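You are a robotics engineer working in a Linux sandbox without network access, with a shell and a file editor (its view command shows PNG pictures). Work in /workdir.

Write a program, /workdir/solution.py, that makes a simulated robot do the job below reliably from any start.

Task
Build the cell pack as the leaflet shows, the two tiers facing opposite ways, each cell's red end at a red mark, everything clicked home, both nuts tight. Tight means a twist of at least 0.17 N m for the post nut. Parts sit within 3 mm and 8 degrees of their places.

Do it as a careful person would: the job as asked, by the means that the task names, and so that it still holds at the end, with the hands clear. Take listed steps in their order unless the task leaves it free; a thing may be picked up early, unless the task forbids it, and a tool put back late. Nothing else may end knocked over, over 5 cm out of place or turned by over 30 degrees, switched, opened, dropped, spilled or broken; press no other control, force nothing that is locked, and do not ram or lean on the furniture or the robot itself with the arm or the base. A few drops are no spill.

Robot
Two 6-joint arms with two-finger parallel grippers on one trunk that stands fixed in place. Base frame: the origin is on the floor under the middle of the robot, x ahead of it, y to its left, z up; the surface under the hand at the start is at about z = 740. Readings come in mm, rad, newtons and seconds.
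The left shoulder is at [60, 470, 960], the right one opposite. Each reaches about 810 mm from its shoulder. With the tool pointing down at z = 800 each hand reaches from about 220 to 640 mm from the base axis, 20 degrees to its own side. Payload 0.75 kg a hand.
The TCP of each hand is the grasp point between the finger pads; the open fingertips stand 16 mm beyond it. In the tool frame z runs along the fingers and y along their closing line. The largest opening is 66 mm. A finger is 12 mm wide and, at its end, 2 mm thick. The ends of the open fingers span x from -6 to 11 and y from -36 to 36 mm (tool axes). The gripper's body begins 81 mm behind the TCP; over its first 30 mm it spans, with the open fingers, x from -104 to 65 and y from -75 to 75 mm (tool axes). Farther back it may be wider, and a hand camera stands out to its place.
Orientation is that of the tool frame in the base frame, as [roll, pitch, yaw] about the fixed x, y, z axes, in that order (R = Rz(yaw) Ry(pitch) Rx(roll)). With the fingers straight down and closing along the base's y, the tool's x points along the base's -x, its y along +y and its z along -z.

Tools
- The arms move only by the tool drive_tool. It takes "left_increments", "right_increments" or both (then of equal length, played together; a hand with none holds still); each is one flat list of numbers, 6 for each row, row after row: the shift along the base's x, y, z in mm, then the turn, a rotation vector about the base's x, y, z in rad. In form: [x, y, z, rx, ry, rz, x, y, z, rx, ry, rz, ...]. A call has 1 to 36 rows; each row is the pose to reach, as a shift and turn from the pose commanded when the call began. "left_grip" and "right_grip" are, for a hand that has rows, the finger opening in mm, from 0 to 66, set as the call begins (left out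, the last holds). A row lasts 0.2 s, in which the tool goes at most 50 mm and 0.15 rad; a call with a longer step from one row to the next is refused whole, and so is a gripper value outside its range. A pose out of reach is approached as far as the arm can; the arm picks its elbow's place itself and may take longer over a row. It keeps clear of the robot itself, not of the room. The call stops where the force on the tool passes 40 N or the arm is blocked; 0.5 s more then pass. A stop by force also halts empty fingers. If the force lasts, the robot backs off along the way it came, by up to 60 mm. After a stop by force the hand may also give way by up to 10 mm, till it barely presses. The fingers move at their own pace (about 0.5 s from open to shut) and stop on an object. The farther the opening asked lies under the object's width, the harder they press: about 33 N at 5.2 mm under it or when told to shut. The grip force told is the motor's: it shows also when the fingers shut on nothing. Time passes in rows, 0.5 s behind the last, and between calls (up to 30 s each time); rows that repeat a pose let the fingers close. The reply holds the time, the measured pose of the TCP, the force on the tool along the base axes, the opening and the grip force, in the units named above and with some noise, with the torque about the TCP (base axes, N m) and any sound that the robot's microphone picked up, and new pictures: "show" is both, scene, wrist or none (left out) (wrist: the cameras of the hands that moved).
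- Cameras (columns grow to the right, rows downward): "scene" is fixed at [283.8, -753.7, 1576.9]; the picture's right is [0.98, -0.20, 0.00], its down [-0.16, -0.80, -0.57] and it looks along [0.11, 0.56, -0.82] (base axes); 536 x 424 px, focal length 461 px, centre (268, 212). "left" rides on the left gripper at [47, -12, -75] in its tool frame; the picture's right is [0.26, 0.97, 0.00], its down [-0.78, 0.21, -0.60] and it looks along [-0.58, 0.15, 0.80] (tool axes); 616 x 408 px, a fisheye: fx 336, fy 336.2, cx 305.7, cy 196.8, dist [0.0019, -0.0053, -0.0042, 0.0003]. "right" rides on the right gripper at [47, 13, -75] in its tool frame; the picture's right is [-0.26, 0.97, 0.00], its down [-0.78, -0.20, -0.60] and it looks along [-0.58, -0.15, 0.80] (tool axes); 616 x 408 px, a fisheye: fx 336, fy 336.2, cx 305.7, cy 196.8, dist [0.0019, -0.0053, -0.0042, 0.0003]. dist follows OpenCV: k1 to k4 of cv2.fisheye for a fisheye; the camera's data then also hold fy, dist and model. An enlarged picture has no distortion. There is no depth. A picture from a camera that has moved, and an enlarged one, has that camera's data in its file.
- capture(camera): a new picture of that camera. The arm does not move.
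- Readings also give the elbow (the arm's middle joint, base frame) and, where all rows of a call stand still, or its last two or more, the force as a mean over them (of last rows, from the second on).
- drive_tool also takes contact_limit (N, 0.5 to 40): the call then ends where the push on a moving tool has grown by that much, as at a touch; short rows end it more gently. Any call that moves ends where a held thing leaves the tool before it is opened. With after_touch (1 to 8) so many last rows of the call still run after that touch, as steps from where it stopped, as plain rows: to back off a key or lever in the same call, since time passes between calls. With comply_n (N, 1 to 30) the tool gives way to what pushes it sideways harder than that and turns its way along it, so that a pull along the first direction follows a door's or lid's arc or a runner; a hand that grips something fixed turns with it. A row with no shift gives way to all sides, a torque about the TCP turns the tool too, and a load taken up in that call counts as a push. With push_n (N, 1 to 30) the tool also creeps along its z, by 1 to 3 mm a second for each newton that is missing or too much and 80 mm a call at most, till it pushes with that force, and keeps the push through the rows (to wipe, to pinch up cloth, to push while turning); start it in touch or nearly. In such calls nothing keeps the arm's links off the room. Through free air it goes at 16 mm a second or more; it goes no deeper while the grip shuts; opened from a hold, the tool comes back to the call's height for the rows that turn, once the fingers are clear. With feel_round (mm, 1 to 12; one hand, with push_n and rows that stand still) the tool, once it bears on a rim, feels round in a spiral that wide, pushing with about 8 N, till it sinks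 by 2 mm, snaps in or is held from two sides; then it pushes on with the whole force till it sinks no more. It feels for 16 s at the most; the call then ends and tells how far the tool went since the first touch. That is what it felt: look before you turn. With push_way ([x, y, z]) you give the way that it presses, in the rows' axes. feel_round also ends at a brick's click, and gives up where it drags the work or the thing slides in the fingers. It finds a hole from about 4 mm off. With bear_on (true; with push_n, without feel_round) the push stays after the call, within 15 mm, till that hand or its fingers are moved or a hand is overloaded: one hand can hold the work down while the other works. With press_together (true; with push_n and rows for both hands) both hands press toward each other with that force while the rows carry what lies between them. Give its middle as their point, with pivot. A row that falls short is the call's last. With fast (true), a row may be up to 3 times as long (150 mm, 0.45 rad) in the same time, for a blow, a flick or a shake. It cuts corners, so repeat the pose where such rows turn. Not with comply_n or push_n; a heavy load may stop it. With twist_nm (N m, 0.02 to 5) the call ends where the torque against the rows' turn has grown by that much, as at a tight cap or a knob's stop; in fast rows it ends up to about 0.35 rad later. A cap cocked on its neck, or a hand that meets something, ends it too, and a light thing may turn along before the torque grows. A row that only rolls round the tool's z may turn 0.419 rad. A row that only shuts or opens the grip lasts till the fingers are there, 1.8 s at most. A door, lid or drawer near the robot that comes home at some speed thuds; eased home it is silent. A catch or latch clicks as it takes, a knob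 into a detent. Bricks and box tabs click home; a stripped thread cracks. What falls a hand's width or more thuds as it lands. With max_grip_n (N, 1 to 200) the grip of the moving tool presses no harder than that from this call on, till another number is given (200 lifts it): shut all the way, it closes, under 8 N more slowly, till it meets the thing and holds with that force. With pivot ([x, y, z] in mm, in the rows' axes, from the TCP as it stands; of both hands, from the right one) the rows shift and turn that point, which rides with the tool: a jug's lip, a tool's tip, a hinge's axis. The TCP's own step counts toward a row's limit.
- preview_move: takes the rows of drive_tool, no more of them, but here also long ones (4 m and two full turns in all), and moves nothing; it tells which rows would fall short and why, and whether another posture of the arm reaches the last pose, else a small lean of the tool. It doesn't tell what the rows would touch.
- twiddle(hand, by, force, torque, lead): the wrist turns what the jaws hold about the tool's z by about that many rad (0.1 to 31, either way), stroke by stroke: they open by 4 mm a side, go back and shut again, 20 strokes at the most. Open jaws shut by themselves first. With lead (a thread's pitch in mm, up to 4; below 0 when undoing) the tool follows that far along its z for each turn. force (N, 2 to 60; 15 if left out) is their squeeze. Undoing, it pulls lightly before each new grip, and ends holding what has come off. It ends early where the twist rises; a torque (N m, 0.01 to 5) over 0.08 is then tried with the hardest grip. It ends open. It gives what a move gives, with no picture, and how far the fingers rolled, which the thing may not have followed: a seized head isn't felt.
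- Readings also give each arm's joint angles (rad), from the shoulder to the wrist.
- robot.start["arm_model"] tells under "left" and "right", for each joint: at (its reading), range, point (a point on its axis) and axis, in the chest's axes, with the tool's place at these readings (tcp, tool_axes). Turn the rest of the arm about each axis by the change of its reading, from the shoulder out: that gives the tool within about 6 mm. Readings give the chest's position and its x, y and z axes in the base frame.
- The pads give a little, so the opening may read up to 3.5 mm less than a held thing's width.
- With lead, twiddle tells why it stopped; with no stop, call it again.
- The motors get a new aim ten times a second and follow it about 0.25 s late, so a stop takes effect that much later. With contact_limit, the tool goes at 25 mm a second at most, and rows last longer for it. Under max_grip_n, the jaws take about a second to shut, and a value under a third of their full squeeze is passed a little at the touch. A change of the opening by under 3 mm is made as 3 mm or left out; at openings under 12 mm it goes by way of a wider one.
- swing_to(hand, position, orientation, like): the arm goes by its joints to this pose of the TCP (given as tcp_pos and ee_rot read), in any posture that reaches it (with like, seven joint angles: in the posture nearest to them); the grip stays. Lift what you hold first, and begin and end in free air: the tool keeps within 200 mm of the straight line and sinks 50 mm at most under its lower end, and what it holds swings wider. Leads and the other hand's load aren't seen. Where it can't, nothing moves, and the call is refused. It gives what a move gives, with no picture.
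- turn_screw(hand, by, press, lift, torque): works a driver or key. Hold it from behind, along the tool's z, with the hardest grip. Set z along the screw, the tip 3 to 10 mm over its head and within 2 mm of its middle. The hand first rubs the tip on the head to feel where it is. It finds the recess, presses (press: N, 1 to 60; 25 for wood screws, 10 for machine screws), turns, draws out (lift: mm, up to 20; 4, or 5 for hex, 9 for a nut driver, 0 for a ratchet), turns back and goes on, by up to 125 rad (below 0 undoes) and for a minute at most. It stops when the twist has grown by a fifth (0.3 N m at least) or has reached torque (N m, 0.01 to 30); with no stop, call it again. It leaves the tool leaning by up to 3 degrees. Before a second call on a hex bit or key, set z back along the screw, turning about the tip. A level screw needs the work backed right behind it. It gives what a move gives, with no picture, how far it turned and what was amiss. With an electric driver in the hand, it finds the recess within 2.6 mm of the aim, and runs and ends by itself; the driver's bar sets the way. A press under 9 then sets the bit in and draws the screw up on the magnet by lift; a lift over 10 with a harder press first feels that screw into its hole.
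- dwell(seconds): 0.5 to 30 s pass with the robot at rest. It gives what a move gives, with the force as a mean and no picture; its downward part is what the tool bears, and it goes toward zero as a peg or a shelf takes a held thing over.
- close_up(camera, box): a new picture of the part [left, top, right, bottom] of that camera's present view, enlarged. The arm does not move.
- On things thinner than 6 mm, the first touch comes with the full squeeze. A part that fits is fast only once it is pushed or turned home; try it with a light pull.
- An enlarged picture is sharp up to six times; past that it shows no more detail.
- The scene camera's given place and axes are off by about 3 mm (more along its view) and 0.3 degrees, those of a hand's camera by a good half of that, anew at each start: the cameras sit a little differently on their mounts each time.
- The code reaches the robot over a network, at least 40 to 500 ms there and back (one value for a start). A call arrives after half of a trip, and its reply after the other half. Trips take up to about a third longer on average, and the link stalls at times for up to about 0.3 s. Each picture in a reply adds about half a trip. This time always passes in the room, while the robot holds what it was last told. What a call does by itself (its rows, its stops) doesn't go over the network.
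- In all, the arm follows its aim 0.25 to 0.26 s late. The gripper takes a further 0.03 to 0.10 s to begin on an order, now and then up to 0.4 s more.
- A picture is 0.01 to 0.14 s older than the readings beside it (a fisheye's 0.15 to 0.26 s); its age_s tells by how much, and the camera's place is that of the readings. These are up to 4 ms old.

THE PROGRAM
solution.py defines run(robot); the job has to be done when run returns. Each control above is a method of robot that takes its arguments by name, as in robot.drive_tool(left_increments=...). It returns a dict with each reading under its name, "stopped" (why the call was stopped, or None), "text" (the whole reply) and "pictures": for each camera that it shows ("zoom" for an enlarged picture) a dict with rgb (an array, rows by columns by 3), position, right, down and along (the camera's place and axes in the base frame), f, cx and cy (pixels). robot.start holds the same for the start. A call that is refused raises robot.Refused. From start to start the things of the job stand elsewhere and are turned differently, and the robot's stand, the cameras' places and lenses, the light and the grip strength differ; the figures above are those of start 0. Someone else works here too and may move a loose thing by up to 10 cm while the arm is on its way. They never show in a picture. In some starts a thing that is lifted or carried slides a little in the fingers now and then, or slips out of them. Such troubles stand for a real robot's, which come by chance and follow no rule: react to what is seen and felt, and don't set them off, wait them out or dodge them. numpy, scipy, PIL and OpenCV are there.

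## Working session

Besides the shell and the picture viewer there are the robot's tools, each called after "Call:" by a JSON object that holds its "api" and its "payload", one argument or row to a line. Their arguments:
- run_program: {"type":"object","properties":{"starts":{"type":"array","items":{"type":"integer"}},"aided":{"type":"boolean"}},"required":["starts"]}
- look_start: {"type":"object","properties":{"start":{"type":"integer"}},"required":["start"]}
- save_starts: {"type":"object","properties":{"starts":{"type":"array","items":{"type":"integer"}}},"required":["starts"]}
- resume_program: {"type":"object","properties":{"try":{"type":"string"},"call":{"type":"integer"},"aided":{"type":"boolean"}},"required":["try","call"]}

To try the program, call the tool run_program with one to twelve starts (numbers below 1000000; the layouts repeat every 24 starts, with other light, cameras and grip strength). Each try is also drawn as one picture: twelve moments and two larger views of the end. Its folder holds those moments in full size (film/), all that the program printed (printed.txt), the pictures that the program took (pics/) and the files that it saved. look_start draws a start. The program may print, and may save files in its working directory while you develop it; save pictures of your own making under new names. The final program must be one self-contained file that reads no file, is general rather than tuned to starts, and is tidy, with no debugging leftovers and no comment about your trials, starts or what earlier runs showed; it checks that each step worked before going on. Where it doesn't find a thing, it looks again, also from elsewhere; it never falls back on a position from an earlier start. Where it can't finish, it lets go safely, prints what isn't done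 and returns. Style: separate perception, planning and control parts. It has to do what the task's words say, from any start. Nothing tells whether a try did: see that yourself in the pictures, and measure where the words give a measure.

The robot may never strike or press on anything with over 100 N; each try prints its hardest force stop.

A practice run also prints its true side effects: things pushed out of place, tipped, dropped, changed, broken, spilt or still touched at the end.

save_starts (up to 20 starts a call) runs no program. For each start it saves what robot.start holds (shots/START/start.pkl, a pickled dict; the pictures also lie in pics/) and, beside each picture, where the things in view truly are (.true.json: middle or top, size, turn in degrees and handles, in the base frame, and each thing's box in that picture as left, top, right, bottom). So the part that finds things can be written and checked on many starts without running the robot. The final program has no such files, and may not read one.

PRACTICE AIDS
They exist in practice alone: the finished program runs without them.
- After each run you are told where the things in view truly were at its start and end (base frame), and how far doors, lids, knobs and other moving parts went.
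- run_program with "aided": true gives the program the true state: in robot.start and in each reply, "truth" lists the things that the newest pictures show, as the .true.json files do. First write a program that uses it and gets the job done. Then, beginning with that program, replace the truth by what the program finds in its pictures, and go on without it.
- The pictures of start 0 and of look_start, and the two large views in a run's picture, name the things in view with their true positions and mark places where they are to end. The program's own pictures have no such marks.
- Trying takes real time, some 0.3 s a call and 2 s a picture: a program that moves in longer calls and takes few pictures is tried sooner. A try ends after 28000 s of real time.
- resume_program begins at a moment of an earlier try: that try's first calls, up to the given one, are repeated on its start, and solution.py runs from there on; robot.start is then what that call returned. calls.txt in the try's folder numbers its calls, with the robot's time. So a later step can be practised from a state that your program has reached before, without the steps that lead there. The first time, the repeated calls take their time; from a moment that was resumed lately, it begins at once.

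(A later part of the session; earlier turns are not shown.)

```bash
cd /workdir; sed -n 290,412p runs/059_start136/log.txt | cut -c1-220
```

```text
 1276 c676   held 0.86 428 [-0.    0.03 -0.01 -0.06  0.01 -0.03]
 1286 c684   align 1.17 -> 0.92 in 8, above 11.7
 1288 c685   sink 7.17 [-1.42 -0.9  -8.29] F [1.8, 0.0, 3.0]
 1289 c686   align 0.67 -> 0.28 in 1, above 2.9
 1290 c687   sink 9.92 [-0.4  -0.82 -7.02] F [-2.8, -2.1, 4.0]
 1293 c689   held 0.88 438 [-0.03  0.02  0.   -0.06 -0.13 -0.03]
 1293 c689   enter fuse deck [0. 0.] [0.12 0.35] aside 0.7 
 1297 c691   press 6 [0.58 0.02 0.07] from [ 0.18 -0.59  0.24] tilt30 [-5. -4.  9.]
 1297 c691   let go fuse deck 15.20
 1298 c692   released fuse(520 3 805 y-0 e0) in pack [ 0.58  0.02 52.67  0.35  0.   -0.09] gap 28.10
 1308 c698   pack True [-0.76 -0.79  2.19  0.13  0.08 -0.19] [518.36   2.14 752.35]
 1310 c699   seated fuse deck 0.88 464 [ 0.11  0.05  0.1  -0.04  0.38  0.06]
 1310 c699 == checkpoint fuse deck
 1310 c699 approach r nut(340 -208 752 y0 e26) cost 1.25 tilts 13 15 w 22.50 34.50 to [354.  36. 740.]
 1318 c703   measure nut 0.59 145 [-0.2  -0.42  2.98 -0.77 -0.07  4.18]
 1318 c703   seen [-0.2  -0.42  2.98 -0.77 -0.07  4.18] ok
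 1324 c706   grasp miss [-0.25 -0.5  -0.57 -0.18 -0.16  0.1 ] gap 22.60 33.10
 1339 c713   held 0.42 75 [-0.93  0.03  1.69 -0.09  0.06  0.02]
 1344 c715   sink 10.52 [-0.01 -0.2  -1.84] F [-3.4, -5.4, 10.6]
 1345 c716   let go nut 22.60
 1346 c717   released nut(354 36 755 y0 e26) in pack [-164.98   32.92   -9.79   -0.07   -0.11    0.34] gap 34.80
 1349 c719 approach l nut(354 36 755 y0 e26) cost 1.12 tilts 0 0 w 22.50 34.50 to left nut
 1362 c725   measure nut 0.57 143 [ 0.51  0.18 -0.26  1.67 -2.86  1.27]
 1362 c725   seen [ 1.36  0.37 -0.35  0.44 -1.21  1.27] ok
 1369 c728   grasp miss [ 0.19  0.17 -0.44  0.05 -0.3   0.01] gap 22.20 33.10
 1376 c734   held 0.84 172 [-1.13 -0.21  1.    0.49 -0.81 -0.06]
 1378 c735   pack True [ 1.94  1.25 -1.83  0.08 -0.1   0.11] [520.3    3.39 750.52]
 1381 c738   held 0.83 173 [-0.15 -0.04  0.21  0.14 -0.28 -0.07]
 1383 c739   pack True [ 0.04  0.09 -0.28 -0.05 -0.04  0.09] [520.34   3.49 750.24]
 1389 c743   align 1.62 -> 0.19 in 4, above 9.2
 1390 c744   sink 4.73 [-0.57  0.74 -4.3 ] F [4.6, -3.6, 4.1]
 1394 c747   align 0.41 -> 0.25 in 3, above -0.5
 1395 c748   sink 6.50 [ 0.53 -0.06 -1.55] F [-21.0, 17.0, 4.3]
 1396 c750   held 0.82 174 [-0.03  0.02  0.12 -0.18 -0.48 -0.02]
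 1398 c751   pack True [-0.33 -0.27 -0.43 -0.09  0.05 -0.07] [520.01   3.21 749.81]
 1398 c751   enter left nut [0. 0.] [5.84] aside 0.5 
 1402 c753   let go nut 21.80
 1403 c754   released nut(521 102 826 y-46 e23) in pack [  1.07  99.29  63.13   1.25   0.92 -45.37] gap 34.80
 1408 c758   pack True [-0.3   0.14  0.67 -0.01  0.11 -0.12] [519.71   3.35 750.48]
 1408 c759   seated nut 0.76 175 [-0.01  0.27  4.71 -0.5  -0.   -0.  ]
 1429 c769   pack True [ 0.03 -0.09 -0.07 -0.07  0.06 -0.07] [519.74   3.26 750.41]
 1429 c770   seated nut 0.75 183 [-0.28  0.22  3.79 -0.39 -0.5  -0.02]
 1442 c777 STOPPED drive_tool stopped in row 5 (left hand): the torque grew by the amount asked; the commanded pose is now the measured one
 1449 c782   unsteady 2
 1449 c782   pack True [ 0.53 -0.23 -0.64  0.03 -0.2   0.55] [520.27   3.03 749.77]
 1449 c783   seated nut 0.78 178 [ 0.56  0.3   4.54 -0.42  0.75  0.01]
 1471 c795   pack False [0. 0. 0. 0. 0. 0.] [520.27   3.03 749.77]
 1471 c795   pack False [0. 0. 0. 0. 0. 0.] [520.27   3.03 749.77]
 1471 c795   pack False [0. 0. 0. 0. 0. 0.] [520.27   3.03 749.77]
 1471 c795 FAILED the pack does not show clearly
 1484 c801   pack False [0. 0. 0. 0. 0. 0.] [520.27   3.03 749.77]
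 1484 c801   pack False [0. 0. 0. 0. 0. 0.] [520.27   3.03 749.77]
 1484 c801   pack False [0. 0. 0. 0. 0. 0.] [520.27   3.03 749.77]
 1484 c801 !! relocate base(520 3 758 y0 e0)
 1500 c807   pack True [ 1.69  0.69 -2.04  0.05 -0.14 -0.3 ] [559.02  36.1  750.52]
 1507 c812   pack True [ 0.09  0.   -0.03  0.    0.03  0.07] [559.11  36.11 750.5 ]
 1507 c813   seated nut 0.77 168 [-0.47  0.38  3.19 -0.96 -1.01  0.01]
 1532 c825   pack True [ 0.02  0.08 -0.09  0.    0.01  0.03] [559.13  36.18 750.4 ]
 1532 c826   seated nut 0.76 170 [-0.48  0.4   2.27 -0.97 -0.9   0.  ]
 1552 c836   pack True [-0.14  0.26  0.26  0.2  -0.04  0.17] [558.99  36.45 750.66]
 1552 c837   seated nut 0.79 175 [-0.27  0.42  0.97 -1.07 -0.37  0.01]
 1577 c849   pack True [ 0.41 -0.15 -0.04 -0.09 -0.26  0.07] [559.4   36.3  750.62]
 1577 c850   seated nut 0.81 177 [-0.1   0.4   0.46 -0.93 -0.05  0.  ]
 1601 c860   pack True [-0.35  0.08 -0.03 -0.25  0.05  0.07] [559.05  36.38 750.6 ]
 1601 c861   seated nut 0.82 178 [-0.11  0.32  0.02 -0.51 -0.12 -0.01]
 1617 c868 STOPPED drive_tool stopped in row 19 (left hand): the torque grew by the amount asked; the commanded pose is now the measured one
 1622 c872   pack True [-0.06 -0.18 -0.19 -0.07  0.01 -0.04] [558.99  36.2  750.4 ]
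 1622 c873   seated nut 0.79 164 [-0.1   0.3  -0.07 -0.43 -0.14 -0.02]
 1631 c880   twist 0.27 idle 0.04
 1636 c883 == checkpoint left nut
 1636 c883 approach r nut(337 -285 753 y0 e29) cost 0.13 tilts 13 15 w 22.50 34.50 to [354.  36. 740.]
 1649 c889   measure nut 0.44 114 [ 0.77 -1.33  2.72 -2.79 -1.91  2.04]
 1649 c889   seen [ 0.77 -1.33  2.72 -2.79 -1.91  2.04] ok
 1658 c893   grasp miss [ 0.26  1.44 -0.13  0.13  0.13  0.18] gap 22.90 32.40
 1672 c900   held 0.53 94 [-0.99 -0.14  1.69  0.37 -1.63  0.16]
 1677 c902   sink 9.26 [-0.32 -0.73 -2.16] F [-6.8, -9.9, 9.8]
 1678 c903   let go nut 22.90
 1679 c904   released nut(353 35 754 y0 e29) in pack [-188.26   84.05   -8.8    -0.13    0.42  -24.29] gap 34.80
 1682 c906 approach l nut(353 35 754 y0 e29) cost 0.00 tilts 0 0 w 22.50 34.50 to [354.  36. 740.]
 1698 c912   measure nut 0.76 194 [-0.05  0.62 -0.64  0.53 -0.35  1.17]
 1698 c912   seen [ 0.01 -0.16 -0.57  0.37 -0.22  1.17] ok
 1705 c915   grasp miss [ 0.26  0.01  0.05 -0.13 -0.27 -0.23] gap 22.20 32.60
 1712 c921   held 0.65 137 [ 0.34 -0.01 -0.22 -0.22  0.33  0.12]
 1716 c923   sink 11.17 [-0.97  1.39 -4.69] F [-0.3, 1.8, 9.8]
 1717 c924   let go nut 22.20
 1718 c925   released nut(353 38 753 y-0 e23) in pack [-187.1    86.64   -9.21    0.68    0.47  -24.62] gap 34.00
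 1721 c927 approach l nut(353 38 753 y-0 e23) cost 0.00 tilts 1 0 w 22.50 34.50 to [354.  36. 740.]
 1731 c931   measure nut 0.83 208 [-0.02 -0.03 -0.   -0.26 -0.31 -4.96]
 1731 c931   seen [ 0.11  0.9   0.18 -0.43 -0.48 -4.96] ok
 1738 c934   grasp miss [ 0.41  0.45 -0.92  0.18 -0.09 -0.19] gap 22.60 33.00
 1749 c940   held 0.57 128 [-0.76  0.06 -0.88 -0.18 -0.34  0.09]
 1754 c942   sink 8.73 [-0.24  0.69 -2.5 ] F [0.3, 2.2, 11.1]
 1754 c943   let go nut 22.60
 1755 c944   released nut(353 38 753 y-0 e31) in pack [-187.19   86.7    -9.36    0.61    0.29  -24.38] gap 34.80
 1758 c946 approach l nut(353 38 753 y-0 e31) cost 0.00 tilts 1 0 w 22.50 34.50 to [354.  36. 740.]
 1768 c950   measure nut 0.81 203 [-0.07  0.13  0.14 -0.27 -0.38 -3.24]
 1768 c950   seen [-0.05  0.52  0.35 -0.48 -0.28 -3.25] ok
 1774 c953   grasp miss [-0.21 -0.18 -0.6  -0.03  0.2   0.09] gap 22.90 32.60
 1784 c959   held 0.65 141 [ 0.18 -0.06  0.06 -0.02  0.38  0.13]
 1789 c961   sink 11.32 [-1.06  1.57 -4.99] F [-7.0, 11.1, 9.7]
 1790 c962   let go nut 22.90
 1791 c963   released nut(353 38 753 y-0 e29) in pack [-186.95   86.29   -9.15    0.7     0.62  -24.47] gap 34.80
 1793 c965 approach l nut(353 38 753 y-0 e29) cost 0.00 tilts 1 0 w 22.50 34.50 to [354.  36. 740.]
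 1804 c969   measure nut 0.82 205 [ 0.19 -0.05 -0.06 -0.33 -0.83 -3.62]
 1804 c969   seen [ 0.25  0.68  0.12 -0.59 -0.69 -3.62] ok
 1809 c972   grasp miss [ 0.26  1.03 -1.14  0.29  0.15 -0.07] gap 22.90 32.90
 1819 c978   held 0.62 137 [-0.   -0.13  0.22  0.43  0.3   0.04]
 1824 c980   sink 10.46 [-0.27  0.81 -3.95] F [2.7, -2.8, 12.6]
 1825 c981   let go nut 22.90
 1826 c982   released nut(354 37 753 y0 e29) in pack [-186.32   85.25   -9.21    0.51    0.24  -24.33] gap 34.80
 1829 c984 approach l nut(354 37 753 y0 e29) cost 0.00 tilts 0 0 w 22.50 34.50 to [354.  36. 740.]
 1839 c988   measure nut 0.80 198 [ 0.1  -0.11  0.11 -0.55 -0.64 -3.94]
 1839 c988   seen [ 0.24  0.9   0.29 -0.3  -0.28 -3.94] ok
 1845 c991   grasp miss [ 0.46 -0.32  1.26 -0.02 -0.19 -0.22] gap 22.20 32.90
 1856 c997   held 0.65 138 [ 0.17 -0.09 -0.01  0.21  0.19 -0.1 ]
 1861 c999   sink 9.60 [-0.36  0.05 -3.19] F [0.5, -0.4, 10.2]
 1862 c1000   let go nut 22.20
 1863 c1001   released nut(354 36 754 y-0 e28) in pack [-187.11   85.06   -8.3     0.61    0.24  -24.38] gap 34.00
 1866 c1003 FAILED the right nut cannot be brought to its place
 1875 c1009   pack True [-1.02 -1.19  0.8   0.18  0.53 -0.2 ] [557.96  35.02 751.2 ]
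 1875 c1009 approach l nut(354 36 754 y-0 e28) cost 0.00 tilts 1 0 w 22.50 34.50 to [354.  36. 740.]
 1885 c1013   measure nut 0.77 191 [ 0.61 -0.37 -0.9  -0.43 -1.37  0.95]
 1885 c1013   seen [ 0.58  0.79 -0.87 -0.5  -0.46  0.96] ok
```

```bash
cd /workdir; cat src/i_skills.py
```

```text
# =====================================================================================
# Skills
# =====================================================================================

ROLL_END, TIGHT, TWIST_AIM = 2.8, 0.17, 0.26
PUSHES, FIRM_PUSH, HARD_PUSH, LIGHT_PUSH = (6, 11, 16, 21, 26, 31), (11, 42), (11, 50), (9,)
# The point in a fuse or plug to which the fingertips reach to press it home.
DEEP_HOLD = np.array([0.8, 0, 13.0])
TIPS_SHUT, ALL_YAWS = 3.0, np.arange(0, 360, 20) * DEG


class Worker:
    """Both hands, with what they can do to the things of the world. One hand works while the other is parked."""

    def __init__(self, robot):
        self.link, self.world = Link(robot), World()
        self.hands = {side: Hand(self.link, side) for side in ('left', 'right')}
        self.arms = [hand.arm for hand in self.hands.values()]
        self.finder = Finder(self.world, self.arms)
        self.parked, self.sweeps = set(), 0

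    def nearer_hand(self, point):
        return self.hands['left' if point[1] > 0 else 'right']

    def working_hand(self, point):
        """The hand that is at work near a point, or else the nearer one."""
        near = [hand for hand in self.hands.values() if np.linalg.norm(hand.tool[:2, 3] - point[:2]) < 130 and hand not in self.parked]
        return near[0] if near else self.nearer_hand(point)

    def park(self, hand):
        if hand not in self.parked:
            self.travel(hand, hand.arm.joints(pose((310, hand.arm.sign * 520, 990), leaning(-hand.arm.sign * 0.5))))
            self.parked.add(hand)

    def engage(self, hand):
        for other in self.hands.values():
            if other is not hand:
                self.park(other)
        self.parked.discard(hand)

    def travel(self, hand, goal, grip=None):
        """Go to joint angles, over everything in the way."""
        gaps = sorted(float(round(gap)) for gap in (hand.gap, hand.gap if grip is None else grip))
        load = apply(hand.load, hand.held.kind.skin) if hand.held else None
        for _ in range(3):
            path = plan_transit(hand.arm, self.world.relief([hand.held]), hand.q, goal, gaps, load)
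            if hand.arm.true_pose(path[1])[2, 3] > hand.tool[2, 3] + 12:
                hand.follow(paced(hand.arm, path[:2]))
                path = path[1:]
            hand.follow(paced(hand.arm, path, 0.7 if hand.held else 1.0), grip=grip)
            hand.anchor()
            if np.abs(hand.q - goal).max() < 0.08:
                return
            self.lift(hand, 20)
        raise Failed(f'the {hand.side} hand does not get to its goal')

    def view(self, hand, target, wish, distance):
        """A picture of a point from about the wished side, or None if the hand can get none."""
        goal = plan_view(hand.arm, self.world.relief(), target, wish, distance)
        if goal is None:
            return None
        self.engage(hand)
        self.travel(hand, goal, WIDEST)
        return hand.picture()

    def locate(self, hand, thing, reach):
        """Find a large part within a reach of where it is expected, looking from several sides if need be."""
        for yaw, along in ((0, 0), (-50, -0.5), (50, 0.5), (-90, 0), (0, 1), (0, -1)):
            target = thing.middle + EY * along * reach[1]
            picture = self.view(hand, target, leaning(hand.arm.sign * yaw * DEG), 300)
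            if picture is not None and self.finder.sight(picture, thing, reach) is not None:
                return picture
        raise Failed(f'the {thing.kind.name} is not to be seen')

    def study(self, hand, thing, views):
        """Look at a large part from several sides (yaw, tilt, heading of the tilt, distance), to calibrate the arm."""
        for yaw, tilt, towards, distance in views:
            wish = leaning(hand.arm.sign * yaw * DEG, tilt * DEG, hand.arm.sign * towards * DEG)
            picture = self.view(hand, thing.middle + [0, hand.arm.sign * 20, 10], wish, distance)
            if picture is not None:
                self.finder.sight(picture, thing, (24, 24))

    def calibrate(self):
        """Find the deck, the base, the holder and the mat, and learn from them how the arms err."""
        left, right, world = self.hands['left'], self.hands['right'], self.world
        round_side_part = ((0, 0, 0, 210), (70, 20, 90, 170), (-70, 25, -90, 170), (0, 35, 0, 200))
        round_base = ((-50, 30, -60, 190), (30, 20, -60, 200), (-100, 25, -90, 170))
        deck = world.add(DECK, flat(550, -320, MAT_Z + RISER, 0))
        self.finder.sight_fingers(self.locate(right, deck, (110, 200)))
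        self.study(right, deck, round_side_part)
        base = world.add(BASE, shift(y=ROW_PITCH, z=-RISER) @ deck.place)
        self.locate(right, base, (110, 110))
        self.study(right, base, round_base)
        holder = world.add(HOLDER, base.place @ flat(0, ROW_PITCH, 0, np.pi))
        self.finder.sight_fingers(self.locate(left, holder, (130, 130)))
        self.study(left, holder, round_side_part)
        self.study(left, base, round_base)
        places = [shift(z=-RISER) @ deck.place @ shift(y=ROW_PITCH), base.place, holder.place @ flat(0, ROW_PITCH, 0, np.pi)]
        agreed = min(places, key=lambda place: sum(np.linalg.norm(place - other) for other in places))
        world.add(MAT, base.place if np.linalg.norm(agreed - base.place) < 10 else agreed)

    def survey(self, depth, wanted=None):
        """Note the loose parts up to a depth behind the table's edge, looking till every spot has shown or a wanted kind turns up."""
        spots, pictures = self.finder.open_ground(depth), []
        while len(spots) and not self.world.loose(wanted):
            near = spots[np.linalg.norm(spots - spots[0], axis=1) < 190]
            target = near[np.linalg.norm(near - near.mean(0), axis=1).argmin()]
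            hand, self.sweeps = self.nearer_hand(target), self.sweeps + 1
            yaw, towards = hand.arm.sign * np.array([(-120, 60), (0, 180), (60, -120), (-60, 120)][self.sweeps % 4]) * DEG
            picture = self.view(hand, target, leaning(yaw, 12 * DEG, towards), 230)
            spots = spots[np.linalg.norm(spots - target, axis=1) > 35]
            if picture is not None:
                self.finder.scan(picture)
                pictures.append(picture)
                spots = spots[~self.finder.shows_well(picture, spots)]
        return pictures

    def close_looks(self, thing, headings, edges=0):
        """Measure a small part from one heading after the other.

        Yields each enlarged picture in which it shows with more than so many points of its edges, and None for the others.
        """
        hand = self.nearer_hand(thing.middle)
        for towards in headings:
            if self.view(hand, thing.middle, leaning(towards, 14 * DEG, towards), 140) is not None:
                picture = hand.close_up(thing.middle, thing.kind.shape[0].radius + 18)
                fit = self.finder.measure(picture, thing)
                shows = fit.share > thing.kind.convincing and fit.count > edges
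                if shows:
                    thing.place = fit.place
                yield picture if shows else None

    def inspect_cover(self, cover):
        """Look at the cover from several sides to tell which is the open one. Returns whether it is there."""
        across, votes, misses = heading(cover.place[:, 0 if abs(cover.place[2, 2]) > 0.7 else 2]), [], 0
        for picture in self.close_looks(cover, across + np.array([0, 180, 35, -145, -35, 145]) * DEG, 95):
            if picture is None:
                misses += 1
            else:
                votes.append(self.finder.open_side(picture, cover))
            if misses > len(votes) + 2 or (len(votes) in (2, 4) and abs(sum(votes)) > 0.1):
                break
        if sum(votes) < 0:
            cover.place = cover.place @ COVER.overturned
        return len(votes) > 1

    def find_cover(self, pictures, middle, reach):
        places = [place for _, place in self.finder.search_cover(pictures, middle, reach)[:4]]
        if all(map(self.world.seated_in, FUSE_SEATS)):
            places.append(raised(self.world.the(BASE).place @ COVER_SEAT.home, 3))
        for place in places:
            if self.inspect_cover(self.world.add(COVER, place)):
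                return
            self.world.things.pop()

    def look_over(self, point):
        """Look at the surroundings of a point from three sides, and note the loose parts."""
        hand, pictures = self.nearer_hand(point), []
        for towards in hand.arm.sign * np.array([-160, -40, 80]) * DEG:
            picture = self.view(hand, np.r_[point[:2] - 30 * rot(EZ * towards)[:2, 0], MAT_Z], leaning(towards, 14 * DEG, towards), 250)
            if picture is not None:
                self.finder.scan(picture)
                pictures.append(picture)
        return pictures

    def look_for(self, thing):
        """Find a part again that has been moved or has fallen."""
        if thing.kind in LARGE:
            return self.relocate(thing)
        if thing in self.world.things:
            self.world.things.remove(thing)
        pictures = self.look_over(thing.middle)
        if thing.kind is COVER:
            self.find_cover(pictures, thing.middle, (130, 130))
        for found in self.world.loose(thing.kind):
            if np.linalg.norm(found.middle - thing.middle) < 8:
                found.failures, found.setbacks = thing.failures, thing.setbacks

    def trace(self, thing):
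        """Find a part that has slipped from the fingers. The clear cover, lost close over its origin or its seat, is first sought there."""
        for place in (thing.origin, self.world.the(BASE).place @ COVER_SEAT.home):
            if thing.kind is COVER and np.linalg.norm(thing.place[:3, 3] - place[:3, 3]) < 45:
                thing.place = place
                return self.clarify(thing)
        self.look_for(thing)

    def relocate(self, thing):
        """Find a large part again, near where it was, on the mat or on the pack."""
        thing.landmark, last = None, thing.place
        levels = {HOLDER: (0, POST_TOP - 10, HOLDER_Z), DECK: (0, POST_TOP - 5), BASE: (0,)}[thing.kind]
        for yaw, along in ((0, 0), (-50, -70), (50, 70), (-90, 0), (0, -200), (0, 200)):
            centre = last[:3, 3] * [1, 1, 0] + [0, along, MAT_Z]
            hand = self.nearer_hand(centre)
            picture = self.view(hand, centre, leaning(hand.arm.sign * yaw * DEG), 300)
            for level in levels:
                thing.place = flat(*centre[:2], MAT_Z + level, heading(last[:, 0]))
                fit = picture and self.finder.fit_level(picture, thing, (120, 120), 45)
                if fit:
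                    thing.place = fit.place
                    return self.world.move_pack(self.world.the(BASE).place)
        thing.place = last
        raise Failed(f'the {thing.kind.name} is not to be found')

    def examine(self, hand, thing):
        """Measure a loose part, and its neighbours, from close above. Returns whether it shows clearly."""
        picture = hand.picture()
        self.finder.scan(picture)
        if thing not in self.world.things:
            return False
        if thing.kind in LARGE:
            fit = self.finder.fit_level(picture, thing) or self.finder.fit_level(picture, thing, (40, 40))
        else:
            fit = self.finder.measure(hand.close_up(thing.middle, thing.kind.shape[0].radius + 14), thing)
        if fit is None or fit.share < thing.kind.convincing * (0.85 - 0.1 * min(thing.failures, 2)):
            return False
        thing.place, thing.landmark = fit.place, None
        return True

    def clarify(self, thing):
        """Look again, from elsewhere, at a part that did not show where it was expected."""
        thing.failures += 1
        if thing.kind in LARGE or thing not in self.world.things \
                or not any(self.close_looks(thing, (thing.failures + np.arange(3)) * 2.1)):
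            self.look_for(thing)

    def approach(self, thing, plan):
        """Bring a hand over a part and measure it. Returns the tool's pose for the grip, or None if the plan no longer holds."""
        hand = self.hands[plan.arm.side]
        self.engage(hand)
        self.travel(hand, hand.arm.joints(raised(thing.place @ plan.pick_twin @ plan.grasp, HOVER)), WIDEST)
        if not self.examine(hand, thing):
            thing.setbacks.append(hand.tool)
            self.clarify(thing)
            return None
        tools = raised(thing.place @ thing.kind.twins @ plan.grasp, HOVER)
        steps = np.array([between(hand.tool, tool) for tool in tools])
        near = (np.linalg.norm(steps[:, :3], axis=1) < 20) & (np.linalg.norm(steps[:, 3:], axis=1) < 0.5)
        wanted = np.outer(near, np.arange(len(grasps_of(thing.kind)[0])) == plan.number)
        stance = Stances(hand.arm, self.world.relief([thing]), thing.kind, thing.place, Stances.PICKING, thing.shallowness + 1, 15, wanted)
        if not np.isfinite(stance.costs[plan.number]):
            return None
        plan.pick_twin, plan.opening = stance.twins[plan.number], stance.openings[plan.number]
        return raised(thing.place @ plan.pick_twin @ plan.grasp, stance.lifts[plan.number])

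    def grasp(self, hand, thing, plan, tool):
        """Come down on a part and shut the fingers on it."""
        tips = TIP + np.outer([-0.5, 0.5], EY * plan.opening)
        hand.grip(plan.opening)
        hand.follow(hand.arm.joints(np.array([raised(tool, height) for height in (HOVER - 4, HOVER - 8, 22, 16, 10, 5, 2, 0.5, 0)])))
        hand.settle(tool, tips, 1.5)
        if hand.miss(tool, tips)[1] < 10:
            hand.take(thing, inv(plan.grasp), thing.place @ plan.pick_twin)
            if -5 < hand.gap - plan.width < 2.5:
                hand.plan, hand.hold_gap = plan, hand.gap
                return
            hand.let_go()
            hand.grip(plan.opening)
        thing.failures, thing.eluded = thing.failures + 1, True
        thing.setbacks.append(tool)
        raise Failed(f'the fingers did not get hold of the {thing.kind.name}')

    def shove(self, thing):
        """Push a small part that lies too close to something to a freer spot. Returns whether that was tried."""
        plan, before = plan_shove(self.arms, self.world.relief([thing]), thing), thing.middle
        if plan is None:
            return False
        hand = self.hands[plan.arm.side]
        self.engage(hand)
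        self.travel(hand, hand.arm.joints(raised(plan.tool, HOVER)), WIDEST)
        if self.examine(hand, thing) and np.linalg.norm(thing.middle - before) < 5:
            start = shift(*(thing.middle - before)) @ plan.tool
            hand.line(raised(start, 14), 5, grip=plan.gap)
            hand.settle(raised(start, 14), [TIP], 1.5)
            hand.line(start, 4)
            hand.settle(start, [TIP], 1.5)
            if hand.miss(start, [TIP])[1] < 3:
                hand.line(shift(*plan.step) @ start, 4, rest=1)
                hand.line(shift(*plan.step - 6 * unit(plan.step)) @ start, 4)
< truncated lines 281-340 >
...place(hand, wary=False)

    def set_down(self, hand):
        if not self.try_place(hand):
            self.put_away(hand)

    def slide(self, hand, goal):
        """Drag the held base over the mat, aiming the farther ahead the more it lags."""
        tool, lead = goal @ inv(hand.load), np.zeros(6)
        for _ in range(5):
            hand.line(nudge(raised(tool, 3), lead), 7, rest=1)
            lag = between(hand.tool, tool) * [1, 1, 0, 0, 0, 1]
            if np.linalg.norm(lag[:2]) < 3:
                break
            lead = np.clip(lead + 0.9 * lag, -35, 35)
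        hand.command(np.linspace(hand.aim, hand.balance(hand.q), 3)[1:])
        self.release(hand, 22)
        self.lift(hand, HOVER + 10)
        self.find_pack(hand)

    def find_pack(self, hand):
        picture = hand.picture()
        if not any(self.finder.track_pack(picture, reach) for reach in (4, 9, 16)):
            raise Failed('the pack does not show clearly')

    def review_pack(self):
        """Look at the pack from above, and at what lies on and round it."""
        base = self.world.the(BASE)
        picture = self.view(self.working_hand(base.middle), base.middle, leaning(0), 220)
        if picture is not None and any(self.finder.track_pack(picture, reach) for reach in (4, 9, 16)):
            self.finder.scan(picture)
        else:
            self.relocate(base)

    def seated(self, hand, height=0.0):
        """The tool's pose at which the held part is a height above its seat."""
        return raised(self.world.the(BASE).place @ hand.plan.seat.home @ hand.plan.put_twin @ inv(hand.load), height)

    def rehearse(self, plan):
        """Measure the pack from where the hand will hold a part that is large enough to hide it."""
        hand = self.hands[plan.arm.side]
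        self.engage(hand)
        self.travel(hand, hand.arm.joints(raised(plan.goal @ plan.put_twin @ plan.grasp, plan.seat.entry + 15)), WIDEST)
        self.find_pack(hand)

    def gauge(self, hand):
        """Measure the held part and, unless it hides that, the pack. Returns the part's guides in the tool's frame."""
        self.measure_load(hand)
        if not hand.sure:
            raise Failed(f'the {hand.held.kind.name} has shifted in the fingers')
        if hand.held.kind not in LARGE:
            self.find_pack(hand)
        return apply(hand.load @ inv(hand.plan.put_twin), hand.plan.seat.guides)

    def line_up(self, hand, seat, offset):
        """Bring the held part just over its seat, or an offset beside it. Returns its guides and the tool's pose at the seat's mouth."""
        guides = self.gauge(hand)
        hand.line(self.seated(hand, seat.entry + 7), 5)
        hand.settle(self.seated(hand, seat.entry + 6), guides, 2.5)
        if seat.kind is not CELL:
            guides = self.gauge(hand)
        mouth = shift(*offset) @ self.seated(hand, seat.entry)
        hand.align(mouth, guides, 1.2 if seat.kind is CELL else 0.35)
        if seat.kind is not CELL and hand.miss(mouth, guides)[1] > 8:
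            hand.sink(hand.miss(mouth, guides)[1] - 4.5, guides)
            hand.align(mouth, guides, 0.35, 5)
        return guides, mouth

    def astray(self, hand, seat):
        """How far the held part's guides are from their homes."""
        return apply(hand.held.place @ inv(hand.plan.put_twin), seat.guides) - apply(self.world.the(BASE).place @ seat.home, seat.guides)

    def enter(self, hand, seat, offset, feeling):
        """Lower the held part into its seat, `feeling` for the way if it catches. Returns how far its guides stay from their homes."""
        def caught():
            return feeling and -seat.bite < hand.miss(mouth, guides)[1] < BLOCKED

        guides, mouth = self.line_up(hand, seat, offset)
        hand.sink(hand.miss(mouth, guides)[1] + 7, guides)
        if caught():
            hand.press(raised(mouth, -5), guides.mean(0), [3])
        if caught():
            hand.feel()
        if seat.kind is NUT:
            self.gauge(hand)
        elif hand.miss(mouth, guides)[1] <= -seat.bite:
            hand.line(self.seated(hand, seat.give + seat.drop), 3.5, rest=1)
        if seat.kind not in (CELL, NUT):
            self.measure_load(hand, pressed=True)
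        return self.astray(hand, seat)

    def deepen_hold(self, hand):
        """Take a part that stands on its prongs in its seat anew, over their plane: pushed from behind that, it would jam."""
        place, tool = hand.held.place, hand.tool
        step = apply(place, DEEP_HOLD * [np.sign(place[:3, 0] @ tool[:3, 2]), 1, 1]) - apply(tool, TIP)
        tool = tool @ shift(*step @ tool[:3, :3] * [1, 0, 1])
        hand.bear_down(0)
        thing = hand.let_go()
        hand.grip(hand.plan.width + 3.5)
        hand.line(tool, 3)
        hand.settle(tool, [TIP], 0.8)
        hand.take(thing, hand.load, place)
        hand.check_hold()
        self.measure_load(hand)

    def press_in(self, hand, seat):
        """Press the held part down in its seat, again with a new hold if it is to click and doesn't. Returns whether it is still there."""
        clicks = self.link.clicks
        for attempt in range(3):
            grasp = inv(hand.load)
            if seat.kind in PRONGED and (attempt or shortfall(grasp) > 1.2 or apply(grasp, TIP)[2] > DEEP_HOLD[2] + 3.5):
                self.deepen_hold(hand)
            hand.press(self.seated(hand), apply(hand.load @ inv(hand.plan.put_twin), seat.guides.mean(0)), seat.forces)
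            if self.link.clicks > clicks:
                return True
            if seat.clicks:
                self.measure_load(hand, pressed=True)
            there = hand.sure and seat.admits(self.astray(hand, seat))
            if not (there and seat.clicks):
                break
        return there

    def find_way_in(self, hand, seat):
        """Enter the held part into its seat, trying several times; one that proves to be upside down is put away.

        A part that slides off to one side is tried farther towards the other. So is a cover that rides on one end.
        """
        thing, offset, doubts, clicks = hand.held, np.zeros(2), 0, self.link.clicks
        self.travel(hand, hand.arm.joints(self.seated(hand, seat.entry + 20)))
        for attempt in range(5):
            offsets = self.enter(hand, seat, offset, seat.kind is not NUT or attempt > 1)
            heights, slid = offsets[:, 2], offsets[:, :2].mean(0)
            if seat.clicks and self.link.clicks > clicks:
                return
            if not hand.sure:
                raise Failed(f'the {thing.kind.name} has shifted in the fingers')
            if seat.overturned(heights):
                doubts += 1
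            elif seat.admits(offsets):
                if not seat.forces or self.press_in(hand, seat):
                    return
            elif seat.kind is COVER:
                drawn = between(self.seated(hand), hand.tool)[1] - offset[1]
                offset[1] += 1.2 * np.clip((heights[1] - heights[0]) / 4 - drawn / 2, -1, 1)
            elif seat.kind is not NUT and np.linalg.norm(slid) > 3:
                offset -= 0.8 * unit(slid)
            self.lift(hand, max(seat.entry + 15 - self.astray(hand, seat)[:, 2].min(), 10))
            if doubts > 1:
                self.put_away(hand)
                thing.place = thing.place @ thing.kind.overturned
                raise Failed(f'the {thing.kind.name} was upside down')
        raise Failed(f'the {seat.name} does not go into its place')

    def insert(self, hand):
        """Put the held part into its seat and let go of it."""
        thing, seat, clicks = hand.held, hand.plan.seat, self.link.clicks
        self.find_way_in(hand, seat)
        thing.clicked = self.link.clicks > clicks
        if seat.kind is NUT:
            hand.bear_down(1.0)
            hand.roll(hand.aim[5] + 0.8, 0.2)
        self.release(hand, hand.plan.width + (3.5 if seat.kind is CELL else 12))
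        thing.seat, thing.place = seat, self.world.the(BASE).place @ seat.home
        if seat.kind is not NUT:
            self.lift(hand, 22)

    def measure_seated(self, hand, thing):
        """How high above its home a part is, or None if it doesn't show in its seat."""
        seat = thing.seat
        self.find_pack(hand)
        picture = hand.picture() if thing.kind in LARGE else hand.close_up(thing.middle, thing.kind.shape[0].radius + 16)
        fit, place = self.finder.fit_seated(picture, thing, min(seat.entry, 11))
        shows, level = fit.share > thing.kind.convincing - 0.1, place[2, 2] > np.cos(6 * DEG)
        if shows and seat.perches and not level:
            self.unseat(thing, fit.place)
        low = place[2, 3] < (seat.entry + 1 if thing.kind is NUT else seat.give + 6)
        return place[2, 3] if shows and level and low and np.linalg.norm(place[:2, 3]) < 2.5 else None

    @staticmethod
    def unseat(thing, place=None):
        """Count a part that is astray as loose again, at the place where it was seen or else a little over its home."""
        thing.place, thing.seat = raised(thing.place, thing.seat.entry / 2) if place is None else place, None
        thing.failures += 1
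        raise Failed(f'the {thing.kind.name} does not sit in its place')

    def inspect_seat(self, hand, thing):
        """Check a part in its seat from one side after the other, till it shows there. Returns how high above its home it is."""
        for towards in (-20, -75, 35):
            self.view(hand, thing.middle, leaning(hand.arm.sign * (towards + 20) * DEG, 30 * DEG, hand.arm.sign * towards * DEG), 170)
            height = self.measure_seated(hand, thing)
            if height is not None:
                return height
        self.unseat(thing)

    def push_stance(self, hand, thing, top, gap, yaws):
        """The hand for pressing on a spot, and its tool's pose: the one at work if it can, but the nearer one for a part on the deck."""
        first = self.nearer_hand(thing.middle) if thing.kind is not CELL and abs(thing.middle[1]) > 10 else hand
        for hand in sorted(self.hands.values(), key=lambda other: other is not first):
            tool = plan_push(hand.arm, self.world.relief(), thing.place @ top, gap, yaws, hand.tool)
            if tool is not None:
                self.engage(hand)
                return hand, tool
        raise Failed(f'the fingertips cannot get at the {thing.kind.name}')

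    def push_home(self, hand, thing, along, forces):
        """Press with the fingertips on a part, a share of its length off its middle, till it clicks if it does. Returns the hand used."""
        seat, clicks = thing.seat, self.link.clicks
        gap, yaws = (8.0, (0, np.pi)) if thing.kind is CELL else (TIPS_SHUT, ALL_YAWS)
        top = shift(*along * np.diff(seat.guides, axis=0)[0] * (thing.kind not in LARGE) + EZ * seat.top)
        hand, tool = self.push_stance(hand, thing, top, gap, yaws)
        on_part, step = inv(thing.place) @ tool, between(hand.tool, raised(tool, seat.give + 8))
        if np.linalg.norm(step[3:]) > 0.3 or np.linalg.norm(step[:2]) > 25 or step[2] > 0:
            self.travel(hand, hand.arm.joints(raised(tool, seat.give + 22)), 30.0)
            self.find_pack(hand)
        tool, point = thing.place @ on_part, apply(inv(on_part), top[:3, 3])
        touch = raised(tool, seat.give + 2)
        hand.line(raised(touch, 6), 4, grip=gap)
        hand.align(touch, [point], 1.2)
        hand.sink(hand.miss(touch, [point])[1] + 2, [point])
        if hand.miss(tool, [point])[1] > seat.entry - seat.bite + 1.5:
            self.unseat(thing)
        hand.press(tool, point, forces if seat.clicks else LIGHT_PUSH)
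        thing.clicked = self.link.clicks > clicks
        self.lift(hand, 30)
        return hand

    def secure(self, hand, thing):
        """Make a part that is in its seat fast there: clicked home, lying flat, or screwed tight."""
        seat = thing.seat
        if thing.kind is NUT:
            self.tighten(hand, thing, self.run_down(hand, thing))
            hand.grip(36.0)
            return self.lift(hand, 25)
        heights = []
        for along, forces in ((0, PUSHES), (0.25, FIRM_PUSH), (-0.25, HARD_PUSH)):
            if not thing.clicked and (seat.clicks or along):
                hand = self.push_home(hand, thing, along, forces)
            if thing.clicked:
                return
            heights.append(self.inspect_seat(hand, thing))
            if heights[-1] < 2 and not seat.clicks:
                return
        if np.median(heights) > 0.6:
            raise Failed(f'the {seat.name} is not home')

    def reach_nut(self, hand, nut):
        """Bring the open fingers down round a nut on its post."""
        self.travel(hand, hand.arm.joints(raised(over_nut(nut, hand.arm.sign * QUARTER), 30)), 36.0)
        self.find_pack(hand)
        hand.line(over_nut(nut, hand.arm.sign * QUARTER), 5)

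    def regrip_nut(self, hand, nut, angle, squeeze):
        """Open, measure the pack and the nut on its post, wind the wrist back and shut again. Returns the nut's height over its seat."""
        if np.linalg.norm(hand.tool[:3, 3] - nut.middle) > 20:
            self.reach_nut(hand, nut)
        hand.bear_down(0)
        hand.roll(hand.q[0] + hand.arm.sign * QUARTER, 0.4, grip=36.0)
        hand.anchor()
        height = self.measure_seated(hand, nut)
        if height is None:
            self.lift(hand, 25)
            height = self.inspect_seat(hand, nut)
            self.reach_nut(hand, nut)
        hand.roll(angle, 0.4)
        hand.settle(over_nut(nut, heading(hand.tool[:, 0])), [TIP], 0.8)
        hand.grip(0, max_grip_n=squeeze)
        return height

    def run_down(self, hand, nut):
        """Spin a nut down its post with a light grip till it is felt and seen to sit. Returns the wrist's idle torque."""
        idle = []
        for _ in range(14):
            height = self.regrip_nut(hand, nut, -ROLL_END, 14.0)
            hand.bear_down(0.3 if height < nut.seat.entry - 2.5 else 1.0)
            if not hand.roll(ROLL_END, 0.3 if height > 2.2 else 0.165, twist_nm=0.09):
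                idle.append(hand.twist)
            elif height < 1.8:
                return max(np.median(idle), 0.04) if idle else 0.06
        raise Failed('the nut does not run down its post')

    def tighten(self, hand, nut, idle):
        """Turn a nut on in small steps with the hardest grip, till the twist is well over what is asked. Returns that twist."""
        best = 0.0
        for _ in range(3):
            self.regrip_nut(hand, nut, -1.0, 200.0)
            twists = [0.0]
            while len(twists) < 20 and best < TWIST_AIM:
                hand.roll(hand.aim[5] + (0.04 if twists[-1] > 0.1 else 0.08), 0.05)
                twists.append(hand.twist - idle)
                best = max(best, min(twists[-2:]))
            hand.roll(hand.q[5], 0.05)
            if best > TIGHT + 0.03:
                return best
        raise Failed('the nut does not get tight')
```

```bash
cd /workdir; python3 dev/tr.py 059_start136 768 796 | cut -c1-230; sed -n 278,342p src/i_skills.py
```

```text
769 l tip [520.6 106.4 809.4] z [ 0. -0. -1.] y [1.   0.01 0.  ] F [-13.  11.  -2.] None 1
772 l tip [521.7 100.2 814.8] z [ 0. -0. -1.] y [-0.85 -0.52 -0.  ] F [ 20. -16.  -2.] None 1
773 l tip [521.7 100.2 816.2] z [ 0. -0. -1.] y [-0.85 -0.52  0.  ] F [-23.  19.  -1.] None 2
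774 l tip [521.3 100.5 813.8] z [-0. -0. -1.] y [-0.85 -0.52  0.  ] F [-17.  14.   1.] None 1
775 l tip [522.   99.2 808.7] z [-0.  0. -1.] y [-0.85 -0.52  0.  ] F [-19.  14.   0.] None 1
776 l tip [522.2  99.3 807.8] z [-0. -0. -1.] y [-0.85 -0.52  0.  ] F [ 20. -15.   6.] None 1
778 l tip [518.9  99.5 808. ] z [-0.  0. -1.] y [-0.9   0.44  0.  ] F [-8.  7. -8.] None 1
781 l tip [512.  113.5 809.8] z [-0.09  0.05 -0.99] y [ 1.    0.02 -0.09] F [10. -9.  3.] None 1
782 l tip [511.8 113.6 809.7] z [-0.09  0.05 -0.99] y [ 1.    0.02 -0.09] F [10. -8.  3.] None 1
785 l tip [521.4  99.5 815.4] z [ 0.  0. -1.] y [-0.86 -0.52 -0.  ] F [ 25. -20.  -3.] None 1
786 l tip [521.4  99.5 815.6] z [ 0.  0. -1.] y [-0.86 -0.51 -0.  ] F [ 25. -21.  -1.] None 1
787 l tip [521.  100.2 810.6] z [-0. -0. -1.] y [-0.86 -0.51  0.  ] F [-16.  12.   1.] None 1
788 l tip [520.9 100.4 811. ] z [-0. -0. -1.] y [-0.86 -0.51  0.  ] F [-11.   9.  -4.] None 1
789 l tip [522.6  98.9 818. ] z [ 0.   -0.01 -1.  ] y [-0.86 -0.51  0.  ] F [-15.  13.  -3.] None 1
790 l tip [523.1  98.5 818.2] z [ 0.   -0.01 -1.  ] y [-0.86 -0.51 -0.  ] F [ 13. -10.   2.] None 1
792 l tip [524.  101.4 817.2] z [ 0. -0. -1.] y [-0.31 -0.95  0.  ] F [-1.  1. -1.] None 1
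795 l tip [521.5 104.7 819.9] z [ 0.01 -0.01 -1.  ] y [1.   0.   0.01] F [-2.  2. -3.] None 1
            if hand.miss(start, [TIP])[1] < 3:
                hand.line(shift(*plan.step) @ start, 4, rest=1)
                hand.line(shift(*plan.step - 6 * unit(plan.step)) @ start, 4)
                thing.place = shift(*plan.step) @ thing.place
            self.lift(hand, HOVER)
        self.look_for(thing)
        return True

    def release(self, hand, opening):
        hand.let_go().place = hand.tool @ hand.load @ inv(hand.plan.put_twin)
        hand.grip(opening)

    def lift(self, hand, height):
        hand.unjam()
        hand.line(raised(hand.tool, height), 10)
        hand.anchor()

    def measure_load(self, hand, pressed=False):
        """Measure how the held part sits in the fingers. Returns the whole picture."""
        thing, whole = hand.held, hand.picture()
        picture = whole if thing.kind in LARGE else hand.close_up(thing.middle, thing.kind.shape[0].radius + 14)
        fit = self.finder.fit_held(picture, thing, pressed)
        hand.sure = fit.share > thing.kind.convincing - 0.3
        if fit.share > 0.45:
            thing.place, hand.load = fit.place, inv(picture.tool) @ fit.place
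        return whole

    def try_place(self, hand, wary=True):
        """Put the held part down on the place of its plan; if `wary`, only where that proves to be free. Returns whether it let go."""
        plan, thing = hand.plan, hand.held
        self.travel(hand, hand.arm.joints(raised(plan.goal @ plan.put_twin @ inv(hand.load), HOVER)))
        picture, points = self.measure_load(hand), apply(plan.goal, thing.kind.skin)
        wary = wary and hand.sure
        if wary:
            self.finder.scan(picture)
            if self.world.relief([thing]).height(points, 4).max() > points[:, 2].min() + 6:
                return False
        tool = plan.goal @ plan.put_twin @ inv(hand.load)
        hand.line(raised(tool, 5), 6)
        above = hand.miss(tool, [TIP])[1]
        if above < 11:
            hand.sink(above + 6, [TIP])
        if wary and hand.miss(tool, [TIP])[1] > 7:
            self.world.unseen.append(([box(around(0, 90), around(0, 90), (-10, above), GROUND)], shift(*points.mean(0))))
            self.lift(hand, HOVER)
            return False
        hand.command([hand.balance(hand.q)])
        self.release(hand, plan.width + 12)
        self.lift(hand, HOVER)
        return True

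    def put_away(self, hand):
        """Set the held part down on a free place in front of the pack, or failing that where it came from."""
        thing, first = hand.held, hand.plan
        first.pick.costs = np.where(np.arange(len(first.pick.costs)) == first.number, 0, np.inf)
        for aside in (100, 200, 300, 400):
            plan = plan_removal([first.pick], self.world.relief([thing]), thing, thing.kind.rests, FRONT + EY * hand.arm.sign * aside)
            if plan:
                hand.plan = plan
                if self.try_place(hand):
                    return
        hand.plan.goal, hand.plan.put_twin = first.pick.place, first.pick_twin
        self.try_place(hand, wary=False)

    def set_down(self, hand):
```

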